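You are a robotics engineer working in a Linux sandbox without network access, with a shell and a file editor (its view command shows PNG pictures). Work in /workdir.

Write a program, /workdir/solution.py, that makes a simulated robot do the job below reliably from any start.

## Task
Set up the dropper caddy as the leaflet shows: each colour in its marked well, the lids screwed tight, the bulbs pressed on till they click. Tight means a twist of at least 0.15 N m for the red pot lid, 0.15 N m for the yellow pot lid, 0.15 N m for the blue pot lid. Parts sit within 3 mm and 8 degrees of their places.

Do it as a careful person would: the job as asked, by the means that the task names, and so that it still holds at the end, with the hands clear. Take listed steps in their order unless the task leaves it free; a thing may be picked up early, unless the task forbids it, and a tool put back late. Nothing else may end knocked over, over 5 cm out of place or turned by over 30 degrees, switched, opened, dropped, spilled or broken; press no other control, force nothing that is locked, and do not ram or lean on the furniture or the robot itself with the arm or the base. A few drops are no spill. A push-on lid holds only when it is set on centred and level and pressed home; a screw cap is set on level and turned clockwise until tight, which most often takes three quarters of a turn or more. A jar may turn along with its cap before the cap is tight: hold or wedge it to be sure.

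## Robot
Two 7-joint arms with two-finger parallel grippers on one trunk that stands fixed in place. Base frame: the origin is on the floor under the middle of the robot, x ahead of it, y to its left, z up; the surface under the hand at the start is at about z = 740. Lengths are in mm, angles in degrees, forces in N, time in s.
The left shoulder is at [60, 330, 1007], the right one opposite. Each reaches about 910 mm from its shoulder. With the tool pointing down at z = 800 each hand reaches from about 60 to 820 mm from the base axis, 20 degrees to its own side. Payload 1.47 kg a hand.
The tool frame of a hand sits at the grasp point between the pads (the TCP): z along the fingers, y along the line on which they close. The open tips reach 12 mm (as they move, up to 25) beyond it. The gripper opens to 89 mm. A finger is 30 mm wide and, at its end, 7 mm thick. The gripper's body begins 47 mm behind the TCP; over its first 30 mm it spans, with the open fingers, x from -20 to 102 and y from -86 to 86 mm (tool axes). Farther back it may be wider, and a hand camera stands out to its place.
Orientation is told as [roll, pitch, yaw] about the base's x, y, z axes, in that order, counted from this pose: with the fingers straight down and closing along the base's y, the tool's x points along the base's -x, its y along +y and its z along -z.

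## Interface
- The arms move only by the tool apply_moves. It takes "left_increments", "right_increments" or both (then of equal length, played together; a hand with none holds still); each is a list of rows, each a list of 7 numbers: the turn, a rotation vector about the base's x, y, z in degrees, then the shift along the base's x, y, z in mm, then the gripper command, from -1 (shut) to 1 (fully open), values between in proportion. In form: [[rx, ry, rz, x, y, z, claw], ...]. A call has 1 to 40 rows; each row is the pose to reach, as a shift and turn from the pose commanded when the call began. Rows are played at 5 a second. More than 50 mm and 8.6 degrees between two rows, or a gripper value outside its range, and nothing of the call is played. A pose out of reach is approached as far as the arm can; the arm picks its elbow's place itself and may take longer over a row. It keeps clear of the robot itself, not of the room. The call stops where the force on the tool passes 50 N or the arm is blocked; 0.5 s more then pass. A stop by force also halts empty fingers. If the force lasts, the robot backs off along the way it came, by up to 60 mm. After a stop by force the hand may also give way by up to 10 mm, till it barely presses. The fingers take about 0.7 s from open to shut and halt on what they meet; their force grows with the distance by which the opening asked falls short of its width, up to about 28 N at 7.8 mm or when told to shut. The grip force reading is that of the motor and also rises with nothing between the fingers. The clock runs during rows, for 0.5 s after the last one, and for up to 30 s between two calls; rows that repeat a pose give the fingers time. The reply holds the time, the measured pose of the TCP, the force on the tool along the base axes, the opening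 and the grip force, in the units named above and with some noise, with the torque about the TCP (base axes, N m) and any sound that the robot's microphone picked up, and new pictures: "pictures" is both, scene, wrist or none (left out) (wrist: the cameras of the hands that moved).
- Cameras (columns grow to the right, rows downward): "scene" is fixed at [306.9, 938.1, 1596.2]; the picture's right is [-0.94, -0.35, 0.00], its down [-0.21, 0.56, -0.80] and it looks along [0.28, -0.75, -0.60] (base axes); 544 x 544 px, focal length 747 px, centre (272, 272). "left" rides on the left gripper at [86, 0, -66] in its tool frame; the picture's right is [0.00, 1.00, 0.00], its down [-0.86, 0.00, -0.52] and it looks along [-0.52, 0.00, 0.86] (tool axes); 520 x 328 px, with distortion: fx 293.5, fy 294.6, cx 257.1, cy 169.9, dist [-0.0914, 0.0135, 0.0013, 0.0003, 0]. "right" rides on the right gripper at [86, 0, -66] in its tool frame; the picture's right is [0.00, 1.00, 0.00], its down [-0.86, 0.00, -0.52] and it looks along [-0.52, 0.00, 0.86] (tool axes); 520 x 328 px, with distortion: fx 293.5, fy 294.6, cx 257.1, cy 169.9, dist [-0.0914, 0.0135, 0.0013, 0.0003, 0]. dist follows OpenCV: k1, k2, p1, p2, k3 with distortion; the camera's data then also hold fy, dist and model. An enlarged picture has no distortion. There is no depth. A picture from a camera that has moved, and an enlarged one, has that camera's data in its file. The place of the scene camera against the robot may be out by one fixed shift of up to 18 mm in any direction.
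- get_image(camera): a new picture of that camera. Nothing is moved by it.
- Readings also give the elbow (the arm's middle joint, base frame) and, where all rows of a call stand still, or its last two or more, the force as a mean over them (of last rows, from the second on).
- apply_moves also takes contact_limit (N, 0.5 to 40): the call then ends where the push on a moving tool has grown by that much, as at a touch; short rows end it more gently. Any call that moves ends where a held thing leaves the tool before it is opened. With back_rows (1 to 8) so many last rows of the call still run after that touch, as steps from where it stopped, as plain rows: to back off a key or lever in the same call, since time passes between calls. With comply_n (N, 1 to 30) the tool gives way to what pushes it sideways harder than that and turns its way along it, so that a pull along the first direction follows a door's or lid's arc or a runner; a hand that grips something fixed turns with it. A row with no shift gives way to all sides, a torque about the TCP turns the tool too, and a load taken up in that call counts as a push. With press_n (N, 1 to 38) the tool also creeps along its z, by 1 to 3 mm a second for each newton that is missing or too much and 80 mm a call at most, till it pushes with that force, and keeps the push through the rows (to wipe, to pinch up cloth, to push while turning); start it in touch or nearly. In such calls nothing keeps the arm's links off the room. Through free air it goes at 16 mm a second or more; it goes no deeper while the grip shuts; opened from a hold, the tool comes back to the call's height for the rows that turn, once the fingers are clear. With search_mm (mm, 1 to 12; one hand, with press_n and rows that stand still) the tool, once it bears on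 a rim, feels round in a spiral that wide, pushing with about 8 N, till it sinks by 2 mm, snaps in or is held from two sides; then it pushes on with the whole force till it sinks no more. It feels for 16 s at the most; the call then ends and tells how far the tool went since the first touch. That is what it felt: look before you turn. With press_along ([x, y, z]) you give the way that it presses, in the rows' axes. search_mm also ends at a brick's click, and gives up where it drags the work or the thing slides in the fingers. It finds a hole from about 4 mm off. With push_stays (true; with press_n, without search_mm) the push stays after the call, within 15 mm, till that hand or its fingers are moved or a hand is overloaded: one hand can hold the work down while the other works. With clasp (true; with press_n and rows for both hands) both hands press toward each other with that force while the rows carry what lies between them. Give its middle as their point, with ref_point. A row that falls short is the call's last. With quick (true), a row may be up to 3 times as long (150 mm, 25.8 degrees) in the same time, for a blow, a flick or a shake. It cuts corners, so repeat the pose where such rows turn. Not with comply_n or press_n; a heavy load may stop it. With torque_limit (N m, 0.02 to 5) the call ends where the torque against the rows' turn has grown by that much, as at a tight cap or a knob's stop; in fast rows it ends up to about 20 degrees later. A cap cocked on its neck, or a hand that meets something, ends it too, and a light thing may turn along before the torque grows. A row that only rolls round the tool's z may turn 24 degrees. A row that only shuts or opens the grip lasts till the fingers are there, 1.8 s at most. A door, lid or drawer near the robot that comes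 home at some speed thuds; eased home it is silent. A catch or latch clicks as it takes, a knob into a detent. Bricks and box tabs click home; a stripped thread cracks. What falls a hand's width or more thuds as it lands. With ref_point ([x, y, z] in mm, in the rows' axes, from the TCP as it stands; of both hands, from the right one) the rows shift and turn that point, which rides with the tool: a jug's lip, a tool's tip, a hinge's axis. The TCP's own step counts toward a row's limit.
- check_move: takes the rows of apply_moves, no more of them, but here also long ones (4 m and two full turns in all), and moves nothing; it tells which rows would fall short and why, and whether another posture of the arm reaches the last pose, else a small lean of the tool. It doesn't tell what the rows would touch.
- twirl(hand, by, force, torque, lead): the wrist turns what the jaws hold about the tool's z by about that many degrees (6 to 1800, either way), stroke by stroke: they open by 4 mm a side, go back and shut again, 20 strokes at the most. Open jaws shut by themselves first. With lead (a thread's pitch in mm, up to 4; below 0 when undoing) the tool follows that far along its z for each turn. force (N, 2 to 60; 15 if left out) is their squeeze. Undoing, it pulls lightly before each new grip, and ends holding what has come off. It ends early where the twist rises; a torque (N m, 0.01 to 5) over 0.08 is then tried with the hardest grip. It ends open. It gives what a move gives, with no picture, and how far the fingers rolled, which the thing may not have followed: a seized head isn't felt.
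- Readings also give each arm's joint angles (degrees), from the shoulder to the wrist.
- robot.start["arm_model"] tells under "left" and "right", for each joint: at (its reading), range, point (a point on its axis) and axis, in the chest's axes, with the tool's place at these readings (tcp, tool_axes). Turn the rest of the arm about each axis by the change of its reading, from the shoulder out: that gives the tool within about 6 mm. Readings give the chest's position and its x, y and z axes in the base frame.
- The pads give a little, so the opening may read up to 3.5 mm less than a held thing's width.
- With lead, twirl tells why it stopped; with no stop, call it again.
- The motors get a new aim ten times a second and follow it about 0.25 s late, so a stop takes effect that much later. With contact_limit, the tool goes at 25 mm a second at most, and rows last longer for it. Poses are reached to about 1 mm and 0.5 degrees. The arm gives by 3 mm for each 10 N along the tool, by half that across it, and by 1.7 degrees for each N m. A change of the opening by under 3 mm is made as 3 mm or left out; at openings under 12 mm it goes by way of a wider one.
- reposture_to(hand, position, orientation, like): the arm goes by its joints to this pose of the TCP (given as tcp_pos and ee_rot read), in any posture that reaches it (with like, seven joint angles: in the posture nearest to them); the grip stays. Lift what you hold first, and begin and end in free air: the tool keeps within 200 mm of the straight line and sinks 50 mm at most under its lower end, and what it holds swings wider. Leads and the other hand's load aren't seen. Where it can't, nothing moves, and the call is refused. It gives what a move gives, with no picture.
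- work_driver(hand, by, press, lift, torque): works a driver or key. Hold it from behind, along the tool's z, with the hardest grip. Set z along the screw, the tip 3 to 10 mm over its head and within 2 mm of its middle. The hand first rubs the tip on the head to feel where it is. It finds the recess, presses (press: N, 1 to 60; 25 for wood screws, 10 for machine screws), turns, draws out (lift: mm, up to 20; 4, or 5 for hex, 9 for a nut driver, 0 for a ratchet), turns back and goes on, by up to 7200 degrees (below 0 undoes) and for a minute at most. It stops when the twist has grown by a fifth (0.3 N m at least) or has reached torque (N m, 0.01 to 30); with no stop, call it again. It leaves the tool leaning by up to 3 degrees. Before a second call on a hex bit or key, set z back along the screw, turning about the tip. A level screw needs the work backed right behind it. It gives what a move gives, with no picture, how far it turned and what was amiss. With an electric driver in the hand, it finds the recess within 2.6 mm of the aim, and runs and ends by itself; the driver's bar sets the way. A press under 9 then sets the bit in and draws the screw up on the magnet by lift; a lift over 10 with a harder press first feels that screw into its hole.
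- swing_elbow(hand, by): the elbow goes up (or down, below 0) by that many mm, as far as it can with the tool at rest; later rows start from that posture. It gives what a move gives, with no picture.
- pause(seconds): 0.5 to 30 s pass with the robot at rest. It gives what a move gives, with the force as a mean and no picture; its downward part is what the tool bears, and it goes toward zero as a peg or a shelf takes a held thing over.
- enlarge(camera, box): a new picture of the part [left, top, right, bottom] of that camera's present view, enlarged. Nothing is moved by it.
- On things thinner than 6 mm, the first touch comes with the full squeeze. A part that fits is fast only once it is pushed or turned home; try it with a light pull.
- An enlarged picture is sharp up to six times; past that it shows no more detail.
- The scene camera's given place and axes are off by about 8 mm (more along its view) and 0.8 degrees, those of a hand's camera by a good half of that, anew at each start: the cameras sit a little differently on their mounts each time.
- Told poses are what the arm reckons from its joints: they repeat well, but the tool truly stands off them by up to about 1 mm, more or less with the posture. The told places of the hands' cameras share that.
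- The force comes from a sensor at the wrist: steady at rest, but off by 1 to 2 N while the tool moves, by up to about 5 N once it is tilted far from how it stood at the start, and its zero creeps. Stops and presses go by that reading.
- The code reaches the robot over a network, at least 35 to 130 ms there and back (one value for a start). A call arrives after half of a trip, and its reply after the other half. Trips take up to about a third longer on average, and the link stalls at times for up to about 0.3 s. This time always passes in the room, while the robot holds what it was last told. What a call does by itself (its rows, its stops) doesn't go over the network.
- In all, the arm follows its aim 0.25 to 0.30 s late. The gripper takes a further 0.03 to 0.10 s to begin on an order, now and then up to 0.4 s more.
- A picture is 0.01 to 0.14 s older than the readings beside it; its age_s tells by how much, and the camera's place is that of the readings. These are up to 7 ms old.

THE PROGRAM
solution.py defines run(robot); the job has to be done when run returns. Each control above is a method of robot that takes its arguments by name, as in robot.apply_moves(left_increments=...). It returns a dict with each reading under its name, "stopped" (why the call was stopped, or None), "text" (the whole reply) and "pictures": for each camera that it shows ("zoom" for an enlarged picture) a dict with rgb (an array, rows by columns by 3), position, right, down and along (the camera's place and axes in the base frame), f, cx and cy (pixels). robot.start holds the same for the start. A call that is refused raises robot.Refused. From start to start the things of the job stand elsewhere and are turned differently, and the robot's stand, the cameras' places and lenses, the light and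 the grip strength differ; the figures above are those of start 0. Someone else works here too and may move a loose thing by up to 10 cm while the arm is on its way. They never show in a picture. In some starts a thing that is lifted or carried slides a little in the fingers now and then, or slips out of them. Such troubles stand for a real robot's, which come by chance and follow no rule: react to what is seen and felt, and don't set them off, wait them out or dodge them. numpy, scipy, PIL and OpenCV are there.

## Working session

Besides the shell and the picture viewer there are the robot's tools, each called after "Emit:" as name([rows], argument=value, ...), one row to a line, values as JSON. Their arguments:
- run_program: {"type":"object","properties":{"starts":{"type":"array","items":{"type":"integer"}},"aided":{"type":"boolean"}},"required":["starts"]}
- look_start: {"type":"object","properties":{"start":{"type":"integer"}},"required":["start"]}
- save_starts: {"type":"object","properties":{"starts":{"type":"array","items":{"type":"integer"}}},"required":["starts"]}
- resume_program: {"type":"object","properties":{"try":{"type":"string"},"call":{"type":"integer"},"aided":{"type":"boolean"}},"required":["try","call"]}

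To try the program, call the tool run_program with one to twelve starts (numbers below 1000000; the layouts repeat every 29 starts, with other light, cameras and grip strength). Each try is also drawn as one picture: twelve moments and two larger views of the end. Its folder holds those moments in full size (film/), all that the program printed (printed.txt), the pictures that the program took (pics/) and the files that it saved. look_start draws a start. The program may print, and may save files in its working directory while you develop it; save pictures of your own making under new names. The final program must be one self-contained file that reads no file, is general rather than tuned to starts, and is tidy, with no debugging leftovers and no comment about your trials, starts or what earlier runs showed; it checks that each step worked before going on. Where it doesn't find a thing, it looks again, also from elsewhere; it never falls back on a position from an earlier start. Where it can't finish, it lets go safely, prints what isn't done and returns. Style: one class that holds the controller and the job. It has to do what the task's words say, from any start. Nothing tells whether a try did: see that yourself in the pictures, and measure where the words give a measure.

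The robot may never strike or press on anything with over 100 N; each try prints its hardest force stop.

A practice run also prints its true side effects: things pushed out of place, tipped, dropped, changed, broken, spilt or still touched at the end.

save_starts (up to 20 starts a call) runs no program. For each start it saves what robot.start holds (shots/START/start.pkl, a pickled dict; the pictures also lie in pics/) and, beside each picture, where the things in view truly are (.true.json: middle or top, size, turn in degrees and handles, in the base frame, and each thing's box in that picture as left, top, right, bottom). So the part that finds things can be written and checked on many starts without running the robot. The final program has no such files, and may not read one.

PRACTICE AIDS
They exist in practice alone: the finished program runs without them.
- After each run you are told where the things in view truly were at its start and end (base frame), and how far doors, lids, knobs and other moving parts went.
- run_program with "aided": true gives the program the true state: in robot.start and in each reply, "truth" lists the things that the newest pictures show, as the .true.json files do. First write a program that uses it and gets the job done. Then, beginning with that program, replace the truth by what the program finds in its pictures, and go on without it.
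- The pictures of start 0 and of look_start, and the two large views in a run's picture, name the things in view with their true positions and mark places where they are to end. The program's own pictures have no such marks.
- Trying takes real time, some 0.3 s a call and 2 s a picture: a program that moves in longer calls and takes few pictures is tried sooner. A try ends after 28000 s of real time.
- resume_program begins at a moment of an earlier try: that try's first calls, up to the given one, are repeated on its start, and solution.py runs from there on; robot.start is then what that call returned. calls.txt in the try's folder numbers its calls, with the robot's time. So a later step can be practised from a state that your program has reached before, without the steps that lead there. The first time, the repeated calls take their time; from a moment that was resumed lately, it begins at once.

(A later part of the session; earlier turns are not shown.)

```bash
cd /workdir && ls && cat core.py
```

```text
col.py
core.py
dev.py
devlib.py
e0.py
e1.py
e10.py
e2.py
e3.py
e4.py
e5.py
e6.py
e7.py
e8.py
e9.py
fit0.py
g1.py
hs.py
job1.py
job2.py
job3.py
job4.py
lib0.py
mk.sh
mont.py
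pics
runs
shots
solution.py
st.py
start0
t1.py
t2.py
t3.py
t4.py
t5.py
t6.py
t7.py
tab.py
tab2.py
v
"""Sets up the dropper caddy: pots into their wells, then lids, stems and bulbs.

Lengths are in mm and angles in degrees. Everything is located by fitting the outline of its
model to the colour edges in the pictures of the hand cameras.
"""
from itertools import combinations
from types import SimpleNamespace as Record

import cv2
import numpy as np
from scipy.ndimage import distance_transform_edt, map_coordinates
from scipy.spatial.transform import Rotation

COLOURS = ("red", "yellow", "blue")
HANDS = ("left", "right")
UP = np.array([0.0, 0.0, 1.0])

TABLE_GREEN = np.array([0.90, 1.0, 0.82])
TABLE = 740.0
TRAY_FLOOR = TABLE + 5.0
RACK_TOP = TABLE + 75.0
CADDY_TOP = TABLE + 32.0
WELL_PITCH, WELL_Y, MARK_Y = 85.2, 10.0, -33.4


def turn(axis, angle):
    return Rotation.from_euler(axis, angle, degrees=True).as_matrix()


def rotation(vector):
    return Rotation.from_rotvec(vector, degrees=True).as_matrix()


def rotvec(matrix):
    return Rotation.from_matrix(matrix).as_rotvec(degrees=True)


def wrap(angle, period=360.0):
    return (angle + period / 2) % period - period / 2


def bearing(vector):
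    return float(np.degrees(np.arctan2(vector[1], vector[0])))


def tool_axes(heading, lean=0.0):
    """A tool that points down, its camera toward heading and its fingers leaning that way."""
    return turn("z", heading) @ turn("y", -lean) @ np.diag([1.0, -1.0, -1.0])


def lathe(*profile):
    """Points on circles about z, given as (radius, height)."""
    a = np.linspace(0, 2 * np.pi, 40, endpoint=False)
    return np.vstack([np.c_[r * np.cos(a), r * np.sin(a), np.full(40, z)] for r, z in profile])


def slab(half_x, half_y, corner, heights, centre=(0.0, 0.0)):
    """Points on a rounded rectangle, repeated at each height."""
    a = np.radians(np.concatenate([np.linspace(q, q + 90, 6) for q in (0, 90, 180, 270)]))
    x = centre[0] + np.repeat([1, -1, -1, 1], 6) * (half_x - corner) + corner * np.cos(a)
    y = centre[1] + np.repeat([1, 1, -1, -1], 6) * (half_y - corner) + corner * np.sin(a)
    return np.vstack([np.c_[x, y, np.full(24, z)] for z in heights])


# Each shape is a list of convex pieces with their paint; None stands for the part's own colour.
SHAPES = {
    "pot": [(None, np.vstack([slab(22, 22, 5.5, (1.5, 52.5)), slab(20.5, 20.5, 4, (0, 54.5))])),
            (None, lathe((17.2, 54.5), (17.2, 68)))],
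    "lid": [(None, lathe((21.4, 0), (21.4, 16.5))), (None, lathe((11.5, 16.5), (11.5, 22)))],
    "stem": [(None, lathe((10.4, 0), (10.4, 14))),
             ("white", lathe((4.7, 14), (5.3, 23), (4.5, 27)))],
    "bulb": [(None, lathe((10.2, 0), (10.2, 17))),
             (None, lathe((15.2, 17.8), (15.2, 45.3), (10.5, 48), (4.5, 49)))],
    "caddy": [("wood", slab(135, 50, 1, (-32, 0)))]
    + [(c, slab(20, 7.3, 6.2, (0,), ((k - 1) * WELL_PITCH, MARK_Y))) for k, c in enumerate(COLOURS)]
    + [("shade", slab(22.9, 22.9, 0.3, (0,), (k * WELL_PITCH, WELL_Y))) for k in (-1, 0, 1)],
}

# hand: which hand takes the part; width and tips: its width where it is gripped, and the height
# of the fingertips on it; seat: the height of its origin over that of the part below it; mouth:
# how far over its seat it first meets that part; foot and top: its ends along its axis;
# radius: the room that it takes.
PARTS = {
    "pot": Record(hand="left", width=44, tips=29, seat=-20, mouth=20, foot=0, top=68, radius=29),
    "lid": Record(hand="left", width=43, tips=4, seat=55, mouth=13, foot=0, top=22, radius=22),
    "stem": Record(hand="right", width=21, tips=2.5, seat=22, mouth=66, foot=-66, top=27, radius=11),
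    "bulb": Record(hand="right", width=30, tips=19, seat=14, mouth=13, foot=0, top=49, radius=16),
}
CADDY = ("caddy", None)
LOOKOUTS = {"left": [(610, 280), (580, 40), (500, 380), (700, 300), (450, 130)],
            "right": [(630, -190), (580, 0), (500, -300), (700, -250), (450, -100)]}
SUPPORT = {"caddy": CADDY_TOP, "pot": TRAY_FLOOR, "lid": TRAY_FLOOR, "stem": RACK_TOP, "bulb": TRAY_FLOOR}

# How freely a fit may shift (mm) and turn (degrees) a thing, along and about three axes.
STANDING = (30, 30, 0.01, 0.01, 0.01, 20)
UPRIGHT = (30, 30, 5, 0.01, 0.01, 20)
LOOSE = (30, 30, 10, 8, 8, 20)
SLIDING = (0.01, 0.01, 10, 0.01, 0.01, 0.01)


class CaddyJob:
    """The controller of the two arms, their cameras, and the job."""

    def __init__(self, robot):
        self.robot = robot
        self.state = dict(robot.start)
        self.opening = {h: self.state[h + "_gripper_width"] for h in HANDS}
        self.lens, self.mount, self.mount_error, self.shoulder, self.wrist_sign = {}, {}, {}, {}, {}
        for hand in HANDS:
            picture, arm = robot.start["pictures"][hand], robot.start["arm_model"][hand]
            p, R = self.pose(hand)
            axes = np.array([picture["right"], picture["down"], picture["along"]])
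            self.lens[hand] = picture
            self.mount[hand] = (R.T @ (picture["position"] - p), axes @ R)
            self.mount_error[hand] = np.zeros(6)
            self.shoulder[hand] = np.add(self.state["chest position"], arm["point"][0])
            self.wrist_sign[hand] = -np.sign(np.dot(arm["axis"][6], R[:, 2]))
        self.gains = {h: np.ones(3, np.float32) for h in HANDS}
        self.aim = {h: self.pose(h)[0] for h in HANDS}
        self.things = {}
        self.astray = set()
        self.placed = []
        self.rack = {}
        self.back = 0.0
        self.held = None

    # ------------------------------------------------------------------ arms

    def call(self, control, **arguments):
        reply = getattr(self.robot, control)(**arguments)
        self.state.update(reply)
        if self.held:
            p, R = self.pose(self.held.hand)
            self.held.part.p, self.held.part.R = p + R @ self.held.offset, R @ self.held.axes
        return reply

    def pose(self, hand):
        R = Rotation.from_euler("xyz", self.state[hand + "_ee_rot"], degrees=True).as_matrix()
        return np.array(self.state[hand + "_tcp_pos"], float), R @ np.diag([-1.0, 1.0, -1.0])

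    def width(self, hand):
        return self.state[hand + "_gripper_width"]

    @staticmethod
    def fingertip(width):
        """How far the tips stand out beyond the TCP: they swing forward as they close."""
        return float(np.sqrt(55.0 ** 2 - (width / 2 - 9) ** 2) - 30.0)

    def outward(self, hand, p):
        return bearing(np.asarray(p) - self.shoulder[hand])

    def spare_reach(self, hand, p, R):
        """By how much the arm could still stretch at this pose; p may be an array of points."""
        d = np.asarray(p) - 247.0 * R[:, 2] - self.shoulder[hand]
        along = d @ R[:, 2]
        across = np.sqrt(np.maximum((d * d).sum(-1) - along ** 2, 0))
        return 649.0 - np.hypot(across - 76.0, along)

    def legs(self, hand, waypoints, step):
        """Poses along the waypoints. The wrist turns the way that keeps off its joint's stop."""
        p, R = self.pose(hand)
        wound = self.outward(hand, p) + self.wrist_sign[hand] * self.state[hand + "_joint angles"][6]
        heading = wound + wrap(self.heading(R) - wound)
        poses = []
        for q, S in waypoints:
            goal = self.outward(hand, q) + wrap(self.heading(S) - self.outward(hand, q))
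            if abs(wrap(goal - heading)) < 15:
                goal = heading + wrap(goal - heading)
            level = turn("z", -heading) @ R
            swing = rotvec(turn("z", -goal) @ S @ level.T)
            angle = np.hypot(goal - heading, np.linalg.norm(swing)) + 0.4 * min(
                abs(goal - heading), np.linalg.norm(swing))
            count = int(np.ceil(max(np.linalg.norm(q - p) / step, angle / 8.0, 1e-3)))
            for t in np.arange(1, count + 1) / count:
                poses.append((p + t * (q - p),
                              turn("z", heading + t * (goal - heading)) @ rotation(t * swing) @ level))
            p, R, heading = q, S, goal
        return poses

    @staticmethod
    def heading(R):
        return bearing(np.cross(UP, R[:, 1]))

    def move(self, hand, *waypoints, step=40.0, rest=0, **options):
        """Moves through waypoints (position, axes), step mm a row. Returns why it stopped early."""
        poses = self.legs(hand, waypoints or [self.pose(hand)], step)
        poses += poses[-1:] * rest
        claw = float(np.clip(self.opening[hand] / 44.5 - 1, -1, 1))
        p, R = self.pose(hand)
        if waypoints:
            p += np.clip(self.aim[hand] - p, -0.5, 0.5)
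            self.aim[hand] = poses[-1][0]
        for first in range(0, len(poses), 40):
            rows = [[*map(float, rotvec(S @ R.T)), *map(float, q - p), claw]
                    for q, S in poses[first:first + 40]]
            reply = self.call("apply_moves", **{hand + "_increments": rows}, **options)
            if reply["stopped"]:
                return reply["stopped"]
            p, R = poses[first + len(rows) - 1]
        return None

    def jaws(self, hand, opening):
        self.opening[hand] = opening
        self.move(hand, rest=1)

    # ------------------------------------------------------------------ pictures

    def snap(self, hand, around=None, size=60.0):
        """An undistorted picture: the whole view, or a field of that half size around a point."""
        lens = self.lens[hand]
        rows, columns = lens["rgb"].shape[:2]
        box = [0, 0, columns, rows]
        if around is not None:
            p, R = self.pose(hand)
            x, y, z = self.mount[hand][1] @ (R.T @ (around - p) - self.mount[hand][0])
            half = np.array([columns, rows]) * min(size * lens["f"] / z / rows, 0.5)
            centre = np.array([lens["cx"], lens["cy"]]) + lens["f"] * np.array([x, y]) / z
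            centre = np.clip(centre, half, np.array([columns, rows]) - half)
            box = [int(round(v)) for v in (*(centre - half), *(centre + half))]
        picture = self.robot.enlarge(camera=hand, box=box)["pictures"]["zoom"]
        axes = np.array([picture["right"], picture["down"], picture["along"]])
        left, _, right = np.linalg.svd(axes.T @ self.mount[hand][1])
        return Record(
            hand=hand, rgb=self.balance(hand, picture["rgb"]),
            f=picture["f"], centre=np.array([picture["cx"], picture["cy"]]) - 0.5,
            p=self.pose(hand)[0], R=left @ right, width=self.width(hand))

    def balance(self, hand, rgb):
        """Takes out grain and colour cast; the green of the table serves as the reference."""
        rgb = cv2.GaussianBlur(rgb.astype(np.float32), (0, 0), 0.6)
        table = rgb[self.tint(rgb, "table") > 0]
        if len(table) > 15000:
            self.gains[hand] = (TABLE_GREEN / np.median(table / table[:, 1:2], axis=0)).astype(np.float32)
        return rgb * self.gains[hand]

    def camera(self, view):
        """Place and axes (right, down, along as rows) of the camera, with its mount corrected."""
        place, axes = self.mount[view.hand]
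        error = self.mount_error[view.hand]
        axes = axes @ view.R.T
        return view.p + view.R @ place + axes.T @ error[:3], rotation(error[3:]) @ axes

    def project(self, view, points):
        place, axes = self.camera(view)
        local = (points - place) @ axes.T
        return view.centre + view.f * local[:, :2] / np.maximum(local[:, 2:], 1.0), local

    def on_plane(self, view, pixel, height):
        place, axes = self.camera(view)
        ray = axes.T @ np.append((pixel - view.centre) / view.f, 1.0)
        return place + ray * (height - place[2]) / min(ray[2], -1e-3)

    @staticmethod
    def tint(rgb, paint):
        """Positive where the pixels have this paint, whatever their brightness."""
        r, g, b = np.moveaxis(np.log(rgb + 5.0), -1, 0)
        warm, lime = r - g, g - b
        if paint == "red":
            return np.minimum(warm - lime - 0.18, warm - 0.24)
        if paint == "yellow":
            return np.minimum(np.minimum(lime - 1.25 * warm - 0.29, lime - 0.48), warm)
        if paint == "blue":
            return -lime - 0.1
        if paint == "wood":
            return warm - 0.07
        if paint == "table":
            return np.minimum(np.minimum(0.03 - warm, warm + 0.3),
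                              np.minimum(lime - warm - 0.14, g - np.log(45.0)))
        return np.minimum(np.minimum(0.21 - np.hypot(warm - 0.05, lime - 0.09), 0.19 - lime + warm),
                          g - np.log(55.0))

    # ------------------------------------------------------------------ model fitting

    @staticmethod
    def thing(kind, colour, p, R=None):
        return Record(kind=kind, colour=colour, p=np.array(p, float),
                               R=np.eye(3) if R is None else R, match=0.0, seen=0.0)

    def fingers(self, view):
        """The two fingers as convex pieces in the base frame."""
        tip, inner = self.fingertip(view.width), view.width / 2
        corners = np.array([(x, inner + y, z) for x in (-17, 17) for y, z in (
            (-1, tip + 1), (9, tip + 1), (-1, -40), (16, tip - 12), (38, -25), (38, -40))])
        return [view.p + (corners * [1, side, 1]) @ view.R.T for side in (1, -1)]

    def hull(self, view, points):
        """The outline of a convex piece in the picture: corners, their points, outward normals."""
        pixels, local = self.project(view, points)
        order = cv2.convexHull(pixels.astype(np.float32), returnPoints=False).ravel()
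        sides = np.roll(pixels[order], -1, axis=0) - pixels[order]
        lengths = np.linalg.norm(sides, axis=1) + 1e-9
        return Record(pixels=pixels[order], points=points[order], lengths=lengths,
                               normals=sides[:, ::-1] * [1, -1] / lengths[:, None],
                               distance=np.linalg.norm(local.mean(0)), ahead=local[:, 2].min() > 15)

    def outlines(self, view, things, others, with_fingers):
        """Yields (index of the thing, paint, points, normals, count before any were hidden)."""
        pieces = [(k, thing, paint or thing.colour, self.hull(view, thing.p + points @ thing.R.T))
                  for k, thing in enumerate([*things, *others]) for paint, points in SHAPES[thing.kind]]
        covers = [(thing, paint, hull) for _, thing, paint, hull in pieces
                  if thing.kind != "caddy" and hull.ahead]
        if with_fingers:
            covers += [(None, "black", self.hull(view, points)) for points in self.fingers(view)]
        caddy = self.things.get(CADDY)
        for k, thing, paint, hull in pieces:
            if k >= len(things) or not hull.ahead:
                continue
            ends = np.cumsum(hull.lengths)
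            count = int(np.clip(ends[-1] / 3, 8, 120))
            way = (np.arange(count) + 0.5) * ends[-1] / count
            side = np.searchsorted(ends, way)
            back = ((ends[side] - way) / hull.lengths[side])[:, None]
            points = hull.points[side] * back + hull.points[(side + 1) % len(ends)] * (1 - back)
            pixels, normals = self.project(view, points)[0], hull.normals[side]
            keep = ((pixels > 5) & (pixels < np.array(view.rgb.shape[1::-1]) - 6)).all(1)
            own = np.ones(count, bool)
            for owner, other_paint, cover in covers:
                if cover is not hull and (other_paint == paint or cover.distance < hull.distance
                                          or thing.kind == "caddy"):
                    gap = ((pixels + normals)[:, None] - cover.pixels) * cover.normals
                    clear = gap.sum(-1).max(1) > (0.5 if owner is thing else 3.0)
                    keep &= clear
                    own &= clear | (owner is not thing)
            if caddy is not None and thing.kind != "caddy":
                keep &= ~(np.abs((points - caddy.p) @ caddy.R + [0, 0, 20]) < [135, 50, 22]).all(1)
            if thing.kind == "pot":
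                local = (points - thing.p) @ thing.R
                sight = (self.camera(view)[0] - points) @ thing.R
                facing = np.sign(local) * sight / np.linalg.norm(sight, axis=1)[:, None]
                glares = ((np.abs(local) > [20, 20, 67]) & (facing > 0.02) & (facing < [0.3, 0.3, 0.6])).any(1)
                keep &= ~glares
                own &= ~glares
            yield k, paint, points[keep], normals[keep], own.sum()

    def edges(self, view, pixels, normals, paint, radius):
        """How far out along each normal the paint ends, in pixels; NaN where no edge is near."""
        t = np.arange(-np.ceil(radius) - 3, np.ceil(radius) + 3.1, 0.5)
        line = pixels[:, None] + t[:, None] * normals[:, None]
        rgb = np.stack([map_coordinates(view.rgb[..., c], [line[..., 1], line[..., 0]], order=1,
                                        mode="nearest") for c in range(3)], -1)
        if paint == "shade":
            rise = np.gradient(np.log(rgb.sum(-1) + 10), axis=1)[:, 6:-6]
            at, found = rise.argmax(1) + 6, rise.max(1) > 0.02
        else:
            inside = self.tint(rgb, paint) > 0
            leaves = (inside[:, :-1] & ~inside[:, 1:])[:, 6:-6]
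            at, found = np.where(leaves, np.abs(t[6:-7]), np.inf).argmin(1) + 6, leaves.any(1)
            rgb = (rgb + 3) / (rgb + 3).sum(-1, keepdims=True) ** 0.85
        window = rgb[np.arange(len(at))[:, None], at[:, None] + np.arange(-6, 7)]
        inner, outer = window[:, :2].mean(1, keepdims=True), window[:, -2:].mean(1, keepdims=True)
        share = ((window - outer) * (inner - outer)).sum(-1) / (((inner - outer) ** 2).sum(-1) + 1e-6)
        return np.where(found, t[at] - 3.25 + 0.5 * np.clip(share, 0, 1).sum(1), np.nan)

    def fit(self, views, things, freedom, axes=np.eye(3), others=(), mount=False, with_fingers=True,
            rigid=False, radii=(12, 7, 4, 2.5, 1.5)):
        """Moves the things (and with mount, the camera) till their outlines lie on the edges.

        Leaves in each thing the share of its outline in view (seen) and the share of that
        which lies on an edge (match).
        """
        prior = 1 / np.concatenate([np.tile(freedom, len(things)),
                                    (5, 5, 12, 0.7, 0.7, 0.7) if mount else [1e-4] * 6]) ** 2
        moved = np.zeros(len(prior))
        for radius in radii:
            rows, gaps, scales = [np.zeros((0, len(prior)))], [[]], [[]]
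            tally = np.zeros((len(things), 3))
            for view in views:
                camera_axes = self.camera(view)[1]
                for k, paint, points, normals, count in self.outlines(view, things, others, with_fingers):
                    tally[k, 1:] += len(points), count
                    if not len(points):
                        continue
                    pixels, local = self.project(view, points)
                    per_mm = view.f / local[:, 2].mean()
                    gap = self.edges(view, pixels, normals, paint, min(max(radius * per_mm, 2), 40))
                    tally[k, 0] += (np.abs(gap) < max(1.3, 0.8 * per_mm)).sum()
                    slope = np.c_[normals, -(normals * local[:, :2]).sum(1) / local[:, 2]]
                    slope *= view.f / local[:, 2:]
                    shift = slope @ camera_axes
                    row = np.zeros((len(points), len(prior)))
                    b = 0 if rigid else k
                    row[:, 6 * b:6 * b + 3] = shift @ axes
                    row[:, 6 * b + 3:6 * b + 6] = np.radians(np.cross(points - things[b].p, shift)) @ axes
                    row[:, -6:] = np.c_[-slope, np.radians(np.cross(local, slope))]
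                    good = np.isfinite(gap)
                    rows.append(row[good])
                    gaps.append(gap[good])
                    scales.append(np.full(good.sum(), max(0.6, 0.3 * radius * per_mm)))
            rows, gaps, scales = np.vstack(rows), np.concatenate(gaps), np.concatenate(scales)
            change = np.zeros(len(prior))
            for _ in range(4):
                weight = 0.3 / (1 + ((gaps - rows @ change) / scales) ** 2)
                change = np.linalg.solve((rows.T * weight) @ rows + np.diag(prior),
                                         (rows.T * weight) @ gaps - prior * moved)
            moved += change
            pivots = [thing.p for thing in things]
            for k, thing in enumerate(things):
                b = 0 if rigid else k
                spin = rotation(axes @ change[6 * b + 3:6 * b + 6])
                thing.p = pivots[b] + spin @ (thing.p - pivots[b]) + axes @ change[6 * b:6 * b + 3]
                thing.R = spin @ thing.R
                thing.match = tally[k, 0] / max(tally[k, 1], 1)
                thing.seen = tally[k, 1] / max(tally[k, 2], 1)
            if mount:
                self.mount_error[views[0].hand] += change[-6:]

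    def blobs(self, view, colour):
        """Yields the middle and the area of each patch of that colour, holes included."""
        mask = (self.tint(view.rgb, colour) > 0).astype(np.uint8)
        for contour in cv2.findContours(mask, cv2.RETR_EXTERNAL, cv2.CHAIN_APPROX_SIMPLE)[0]:
            m = cv2.moments(cv2.convexHull(contour))
            if m["m00"] > 25:
                yield np.array([m["m10"], m["m01"]]) / m["m00"], m["m00"]

    def candidates(self, view, kind, colour, height, attitudes):
        """Fits of a part, its origin at that height, to every patch of about the right size."""
        painted = np.vstack([points for paint, points in SHAPES[kind] if paint is None])
        found = []
        for middle, area in self.blobs(view, colour):
            for R in attitudes:
                offset = R @ painted.mean(0)
                part = self.thing(kind, colour, self.on_plane(view, middle, height + offset[2]) - offset, R)
                outline = self.hull(view, part.p + painted @ R.T).pixels.astype(np.float32)
                if 0.55 < area / (cv2.contourArea(outline) + 1) < 1.7:
                    self.fit([view], [part], UPRIGHT)
                    found.append(part)
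        return found

    def caddy_candidates(self, view):
        """Fits of the caddy to every pair of colour patches that lie as its marks or its pots do."""
        anchors = []
        for k, colour in enumerate(COLOURS):
            for y, z in [(MARK_Y, 0)] + [(WELL_Y - 4, 30)] * (("pot", colour) in self.placed):
                anchors += [(np.array([(k - 1) * WELL_PITCH, y, z]), self.on_plane(view, middle, CADDY_TOP + z))
                            for middle, _ in self.blobs(view, colour)]
        found = []
        for (i, a), (j, b) in combinations(anchors, 2):
            if i[0] < j[0] and abs(np.linalg.norm(b - a) / np.linalg.norm(j - i) - 1) < 0.11:
                R = turn("z", bearing(b - a) - bearing(j - i))
                caddy = self.thing(*CADDY, (a + b) / 2 - R @ (i + j) / 2, R)
                self.fit([view], [caddy], UPRIGHT, others=self.riders(caddy), radii=(18, 12, 7, 4, 2.5, 1.5))
                found.append(caddy)
        return found

    def riders(self, caddy):
        """The parts in the caddy as they would stand if it stood like this."""
        old = self.things.get(CADDY, caddy)
        spin = caddy.R @ old.R.T
        return [self.thing(*key, caddy.p + spin @ (self.things[key].p - old.p), spin @ self.things[key].R)
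                for key in self.placed]
```

```bash
cd /workdir && cat job1.py job2.py
```

```text
    # ------------------------------------------------------------------ finding things

    def rise(self, hand, height):
        p, R = self.pose(hand)
        return np.array([p[0], p[1], max(p[2], height)]), R

    def travel(self, hand, p, R, height, **options):
        """Up to that height of the TCP, across, and down to the pose."""
        return self.move(hand, self.rise(hand, height), (np.array([p[0], p[1], max(p[2], height)]), R),
                         (np.asarray(p, float), R), rest=1, **options)

    def park(self, hand):
        p = np.array([370.0, 1.5 * self.shoulder[hand][1], 1010.0])
        if np.linalg.norm(self.pose(hand)[0] - p) > 30:
            self.travel(hand, p, tool_axes(0), 980)

    def take_over(self, hand):
        """Gets the other hand out of the way."""
        self.park(HANDS[1 - HANDS.index(hand)])

    def overview(self, hand, x, y, height=380.0):
        """A picture straight down onto this place of the table."""
        R = tool_axes(0, 28)
        p = np.array([x, y, TABLE + height]) - R @ self.mount[hand][0]
        while self.spare_reach(hand, p, R) < 20:
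            p += 0.03 * (self.shoulder[hand] - p) * [1, 1, 0]
        self.travel(hand, p, R, 1010 if self.held else 960)
        return self.snap(hand)

    def recognise(self, view, kind, colour):
        """The best fit of this thing, standing, anywhere in the view; None if there is none."""
        if kind == "caddy":
            found = self.caddy_candidates(view)
        else:
            yaws = (0, 30, 60) if kind == "pot" else (0,)
            found = self.candidates(view, kind, colour, SUPPORT[kind], [turn("z", yaw) for yaw in yaws])
            found = [t for t in found if t.p[1] > (-250 if kind == "lid" else -520)
                     and all(np.linalg.norm((t.p - u.p)[:2]) > 30 for u in self.stack(colour))]
        best = max((t for t in found if t.match > 0.55 and t.seen > 0.5), key=lambda t: t.match, default=None)
        if best is not None:
            best.p = self.on_plane(view, self.project(view, best.p[None])[0][0], SUPPORT[kind])
        return best

    def note(self, found):
        """Takes a thing's new pose. The rack goes with the stems, and the caddy's parts with it."""
        key = found.kind, found.colour
        if key == CADDY:
            for rider in self.riders(found):
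                self.note(rider)
        known = self.things.setdefault(key, found)
        known.p, known.R = found.p, found.R
        self.astray.discard(key)
        if found.kind == "stem" and key not in self.placed and abs(found.p[2] - RACK_TOP) < 3:
            self.rack[found.colour] = [found.p - 22 * UP, found.p - 55 * UP]

    def survey(self, hand, wanted, places):
        """Looks from one place after another till all wanted things are seen. Returns the views."""
        views, missing = [], set(wanted)
        for place in places:
            views.append(self.overview(hand, *place))
            for key in sorted(missing, key=str):
                found = self.recognise(views[-1], *key)
                if found is not None:
                    self.note(found)
                    missing.remove(key)
            if not missing:
                break
        self.astray |= missing
        return views

    def calibrate(self, hand, views, keys):
        """Finds how the camera truly sits on the hand from views of the same things all round."""
        things = [self.things[key] for key in keys if key not in self.astray]
        if not things:
            raise RuntimeError(f"the {hand} hand's camera finds none of the parts")
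        nearest = min(things, key=lambda t: np.linalg.norm((t.p - self.shoulder[hand])[:2])
                      + 1000 * (t.kind == "caddy"))
        p = np.array([*nearest.p[:2], TABLE + 165])
        views = list(views)
        for heading in (-85, 0, 85):
            self.travel(hand, p, tool_axes(self.outward(hand, p) + heading), p[2])
            views.append(self.snap(hand))
        self.fit(views, things, STANDING, mount=True, radii=(18, 14, 10, 7, 4, 2.5, 1.5, 1.5))

    def get_acquainted(self):
        """Each hand finds its parts and the caddy; the leaflet stands behind them all."""
        for hand in HANDS[::-1]:
            self.take_over(hand)
            keys = [CADDY] + [(kind, c) for kind in PARTS for c in COLOURS if PARTS[kind].hand == hand]
            self.calibrate(hand, self.survey(hand, keys, LOOKOUTS[hand]), keys)
        if CADDY in self.astray and not self.look_for("left", CADDY):
            raise RuntimeError("the caddy isn't to be found")
        caddy = self.things[CADDY]
        self.back = max([t.p[0] + 65 for t in self.things.values() if t.kind in ("pot", "lid")]
                        + list((caddy.p + SHAPES["caddy"][0][1] @ caddy.R.T)[:, 0]))

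    def look_for(self, hand, key):
        """Searches round where the thing was last seen, then the whole table."""
        places = LOOKOUTS[hand] + LOOKOUTS[HANDS[1 - HANDS.index(hand)]][:2]
        if key in self.things:
            places = list(self.things[key].p[:2] + [(0, 0), (-110, 0), (0, 120), (0, -120)]) + places
        view = self.survey(hand, [key], places)[-1]
        if key in self.astray:
            return False
        for other, thing in list(self.things.items()):
            loose = other not in self.placed and not (self.held and thing is self.held.part)
            if other != key and loose and self.spot(view, other) is None:
                found = self.recognise(view, *other)
                if found is not None and np.linalg.norm(found.p - thing.p) < 130:
                    self.note(found)
        return True

    def stack(self, colour):
        return [self.things[key] for key in self.placed if key[1] == colour]

    def seat(self, kind, colour):
        """Where the origin of this part belongs."""
        below = list(PARTS).index(kind) - 1
        if below >= 0:
            return self.things[list(PARTS)[below], colour].p + UP * PARTS[kind].seat
        caddy = self.things[CADDY]
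        return caddy.p + caddy.R @ [(COLOURS.index(colour) - 1) * WELL_PITCH, WELL_Y, PARTS[kind].seat]

    def besides(self, *things):
        return [t for key, t in self.things.items()
                if all(t is not u for u in things) and key not in self.astray]

    def spot(self, view, key, within=12.0):
        """Brings the thing's pose up to date and tells how far it was off; None if it isn't there."""
        old = self.things[key]
        new = self.thing(*key, old.p, old.R)
        self.fit([view], [new], STANDING, others=self.besides(old))
        off = np.linalg.norm(new.p - old.p)
        if new.match < 0.55 or new.seen < 0.1 or off > within:
            return None
        self.note(new)
        return off

    # ------------------------------------------------------------------ room for the hand

    def balls(self, ignore=()):
        """The loose things and the stem rack as rows of (x, y, z, radius)."""
        rows = [(*p, 20.0) for points in self.rack.values() for p in points]
        for thing in self.besides(*ignore):
            if thing.kind != "caddy":
                size = PARTS[thing.kind]
                for z in np.linspace(size.foot + 8, size.top - min(0.6 * size.radius, 14), 4):
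                    rows.append((*(thing.p + thing.R[:, 2] * z), size.radius))
        return np.array(rows).reshape(-1, 4)

    def room(self, p, R, opening, ignore=()):
        """The least distance of the open hand at this pose from what stands on the table."""
        tip, inner = self.fingertip(opening), opening / 2
        points = np.array([(x, side * y, z) for side in (1, -1) for x, y, z in (
            *[(x, inner + y, z) for x in (-15, 0, 15)
              for y, z in ((0, tip), (7, tip), (12, tip - 15), (20, -10), (34, -28))],
            *[(x, y, -47) for x in (-20, 20) for y in (0, 30, 60, 86)],
            *[(x, y, z) for x, z in ((50, -47), (75, -47), (102, -47), (112, -75)) for y in (0, 24)])])
        points = p + points @ R.T
        balls = self.balls(ignore)
        gaps = [(np.linalg.norm(points[:, None] - balls[:, :3], axis=2) - balls[:, 3]).min(initial=99),
                (self.back + 0.5 * (points[:, 2] - TABLE) - points[:, 0]).min()]
        caddy = self.things[CADDY]
        if all(caddy is not t for t in ignore):
            outside = np.abs((points - caddy.p) @ caddy.R + [0, 0, 16]) - [135, 50, 16]
            gaps.append(np.linalg.norm(np.maximum(outside, 0), axis=1).min() + min(outside.max(1).min(), 0))
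        return min(gaps)

    def merit(self, hand, p, R, opening, ignore, rise=70.0):
        """How well a pose suits the arm and the room round it; 0 is the best."""
        spare = min(self.spare_reach(hand, p, R), self.spare_reach(hand, p + UP * rise, R))
        twist = abs(wrap(self.heading(R) - self.outward(hand, p)))
        return -(2 * max(0, 25 - spare) + 50 * max(0, 6 - spare) + 0.04 * twist + 5 * max(0, twist - 125)
                 + 3 * max(0, 12 - self.room(p, R, opening, ignore)))

    def height_over(self, a, b, radius, ignore=()):
        """The height of the tallest thing that lies near the straight way from a to b."""
        balls = self.balls(ignore)
        way = np.linspace(a[:2], b[:2], 30)
        near = np.linalg.norm(balls[:, None, :2] - way, axis=2).min(1) < balls[:, 3] + radius
        return max([CADDY_TOP, *(balls[near, 2] + 0.8 * balls[near, 3])])

    # ------------------------------------------------------------------ bringing the caddy within reach

    def free_table(self, views, cell=5.0):
        """A function that gives, for points on the table, the distance to anything but the caddy."""
        x, y = np.mgrid[150:950:cell, -450:550:cell]
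        points = np.c_[x.ravel(), y.ravel(), np.full(x.size, TABLE)]
        caddy = self.things[CADDY]
        free, taken = np.zeros(x.size, bool), np.zeros(x.size, bool)
        for view in views:
            green = (self.tint(view.rgb, "table") > 0).astype(np.uint8)
            state = 2 - cv2.morphologyEx(green, cv2.MORPH_CLOSE, np.ones((3, 3)))
            for piece in (*self.fingers(view), caddy.p + SHAPES["caddy"][0][1] @ caddy.R.T):
                outline = np.round(self.hull(view, piece).pixels).astype(np.int32)
                cover = cv2.dilate(cv2.fillConvexPoly(np.zeros_like(state), outline, 1), np.ones((7, 7)))
                state[(cover > 0) & (state == 2)] = 0
            pixels = self.project(view, points)[0]
            seen = map_coordinates(state, pixels.T[::-1], order=0, cval=0)
            free |= seen == 1
            taken |= seen == 2
        beside = np.abs((points - caddy.p) @ caddy.R)[:, :2] - [135, 50]
        free |= (beside < 3).all(1) | ((beside < 22).all(1) & ~taken)
        distance = cell * distance_transform_edt(np.pad(free.reshape(x.shape), 1))
        return lambda q: map_coordinates(
            distance, [(q[..., 0] - x[0, 0]) / cell + 1, (q[..., 1] - y[0, 0]) / cell + 1], order=1)

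    def strain(self, wells):
        """How ill wells at these places suit the arms. The left must stay upright, the right may lean."""
        left, right = (
            np.maximum(20 - self.spare_reach(hand, np.insert(wells, 2, height, -1), tool_axes(0)).min(-1), 0)
            for hand, height in (("left", 915.0), ("right", 945.0)))
        return (6 * left + right + 5 * np.maximum(right - 50, 0)
                + np.maximum(wells[..., 0].max(-1) + 55 - self.back, 0))

    def plan_slide(self, views):
        """The shift and turn over the free table that bring the wells within reach of both arms."""
        caddy, distance = self.things[CADDY], self.free_table(views)
        moves = np.mgrid[-240:61:10, -200:161:10, -40:41:8].reshape(3, -1).T.astype(float)

        def carried(local, share):
            a = np.radians(bearing(caddy.R[:, 0]) + share * moves[:, 2:])
            spun = np.stack([np.cos(a) * local[:, 0] - np.sin(a) * local[:, 1],
                             np.sin(a) * local[:, 0] + np.cos(a) * local[:, 1]], -1)
            return spun + caddy.p[:2] + share * moves[:, None, :2]

        rim = np.array([(x, y) for x in np.linspace(-135, 135, 19) for y in (-50, 50)]
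                       + [(x, y) for x in (-135, 135) for y in np.linspace(-35, 35, 5)])
        gaps = np.array([distance(carried(rim, share)).min(1) for share in np.linspace(0, 1, 11)])
        wells = carried(np.array([(-WELL_PITCH, WELL_Y), (WELL_PITCH, WELL_Y)]), 1)
        cost = (0.3 * np.linalg.norm(moves[:, :2], axis=1) + 0.5 * np.abs(moves[:, 2]) + self.strain(wells)
                + 2 * np.maximum(30 - gaps[-1], 0) + 40 * np.maximum(min(gaps[0, 0] - 3, 14) - gaps.min(0), 0))
        return moves[cost.argmin()]
```

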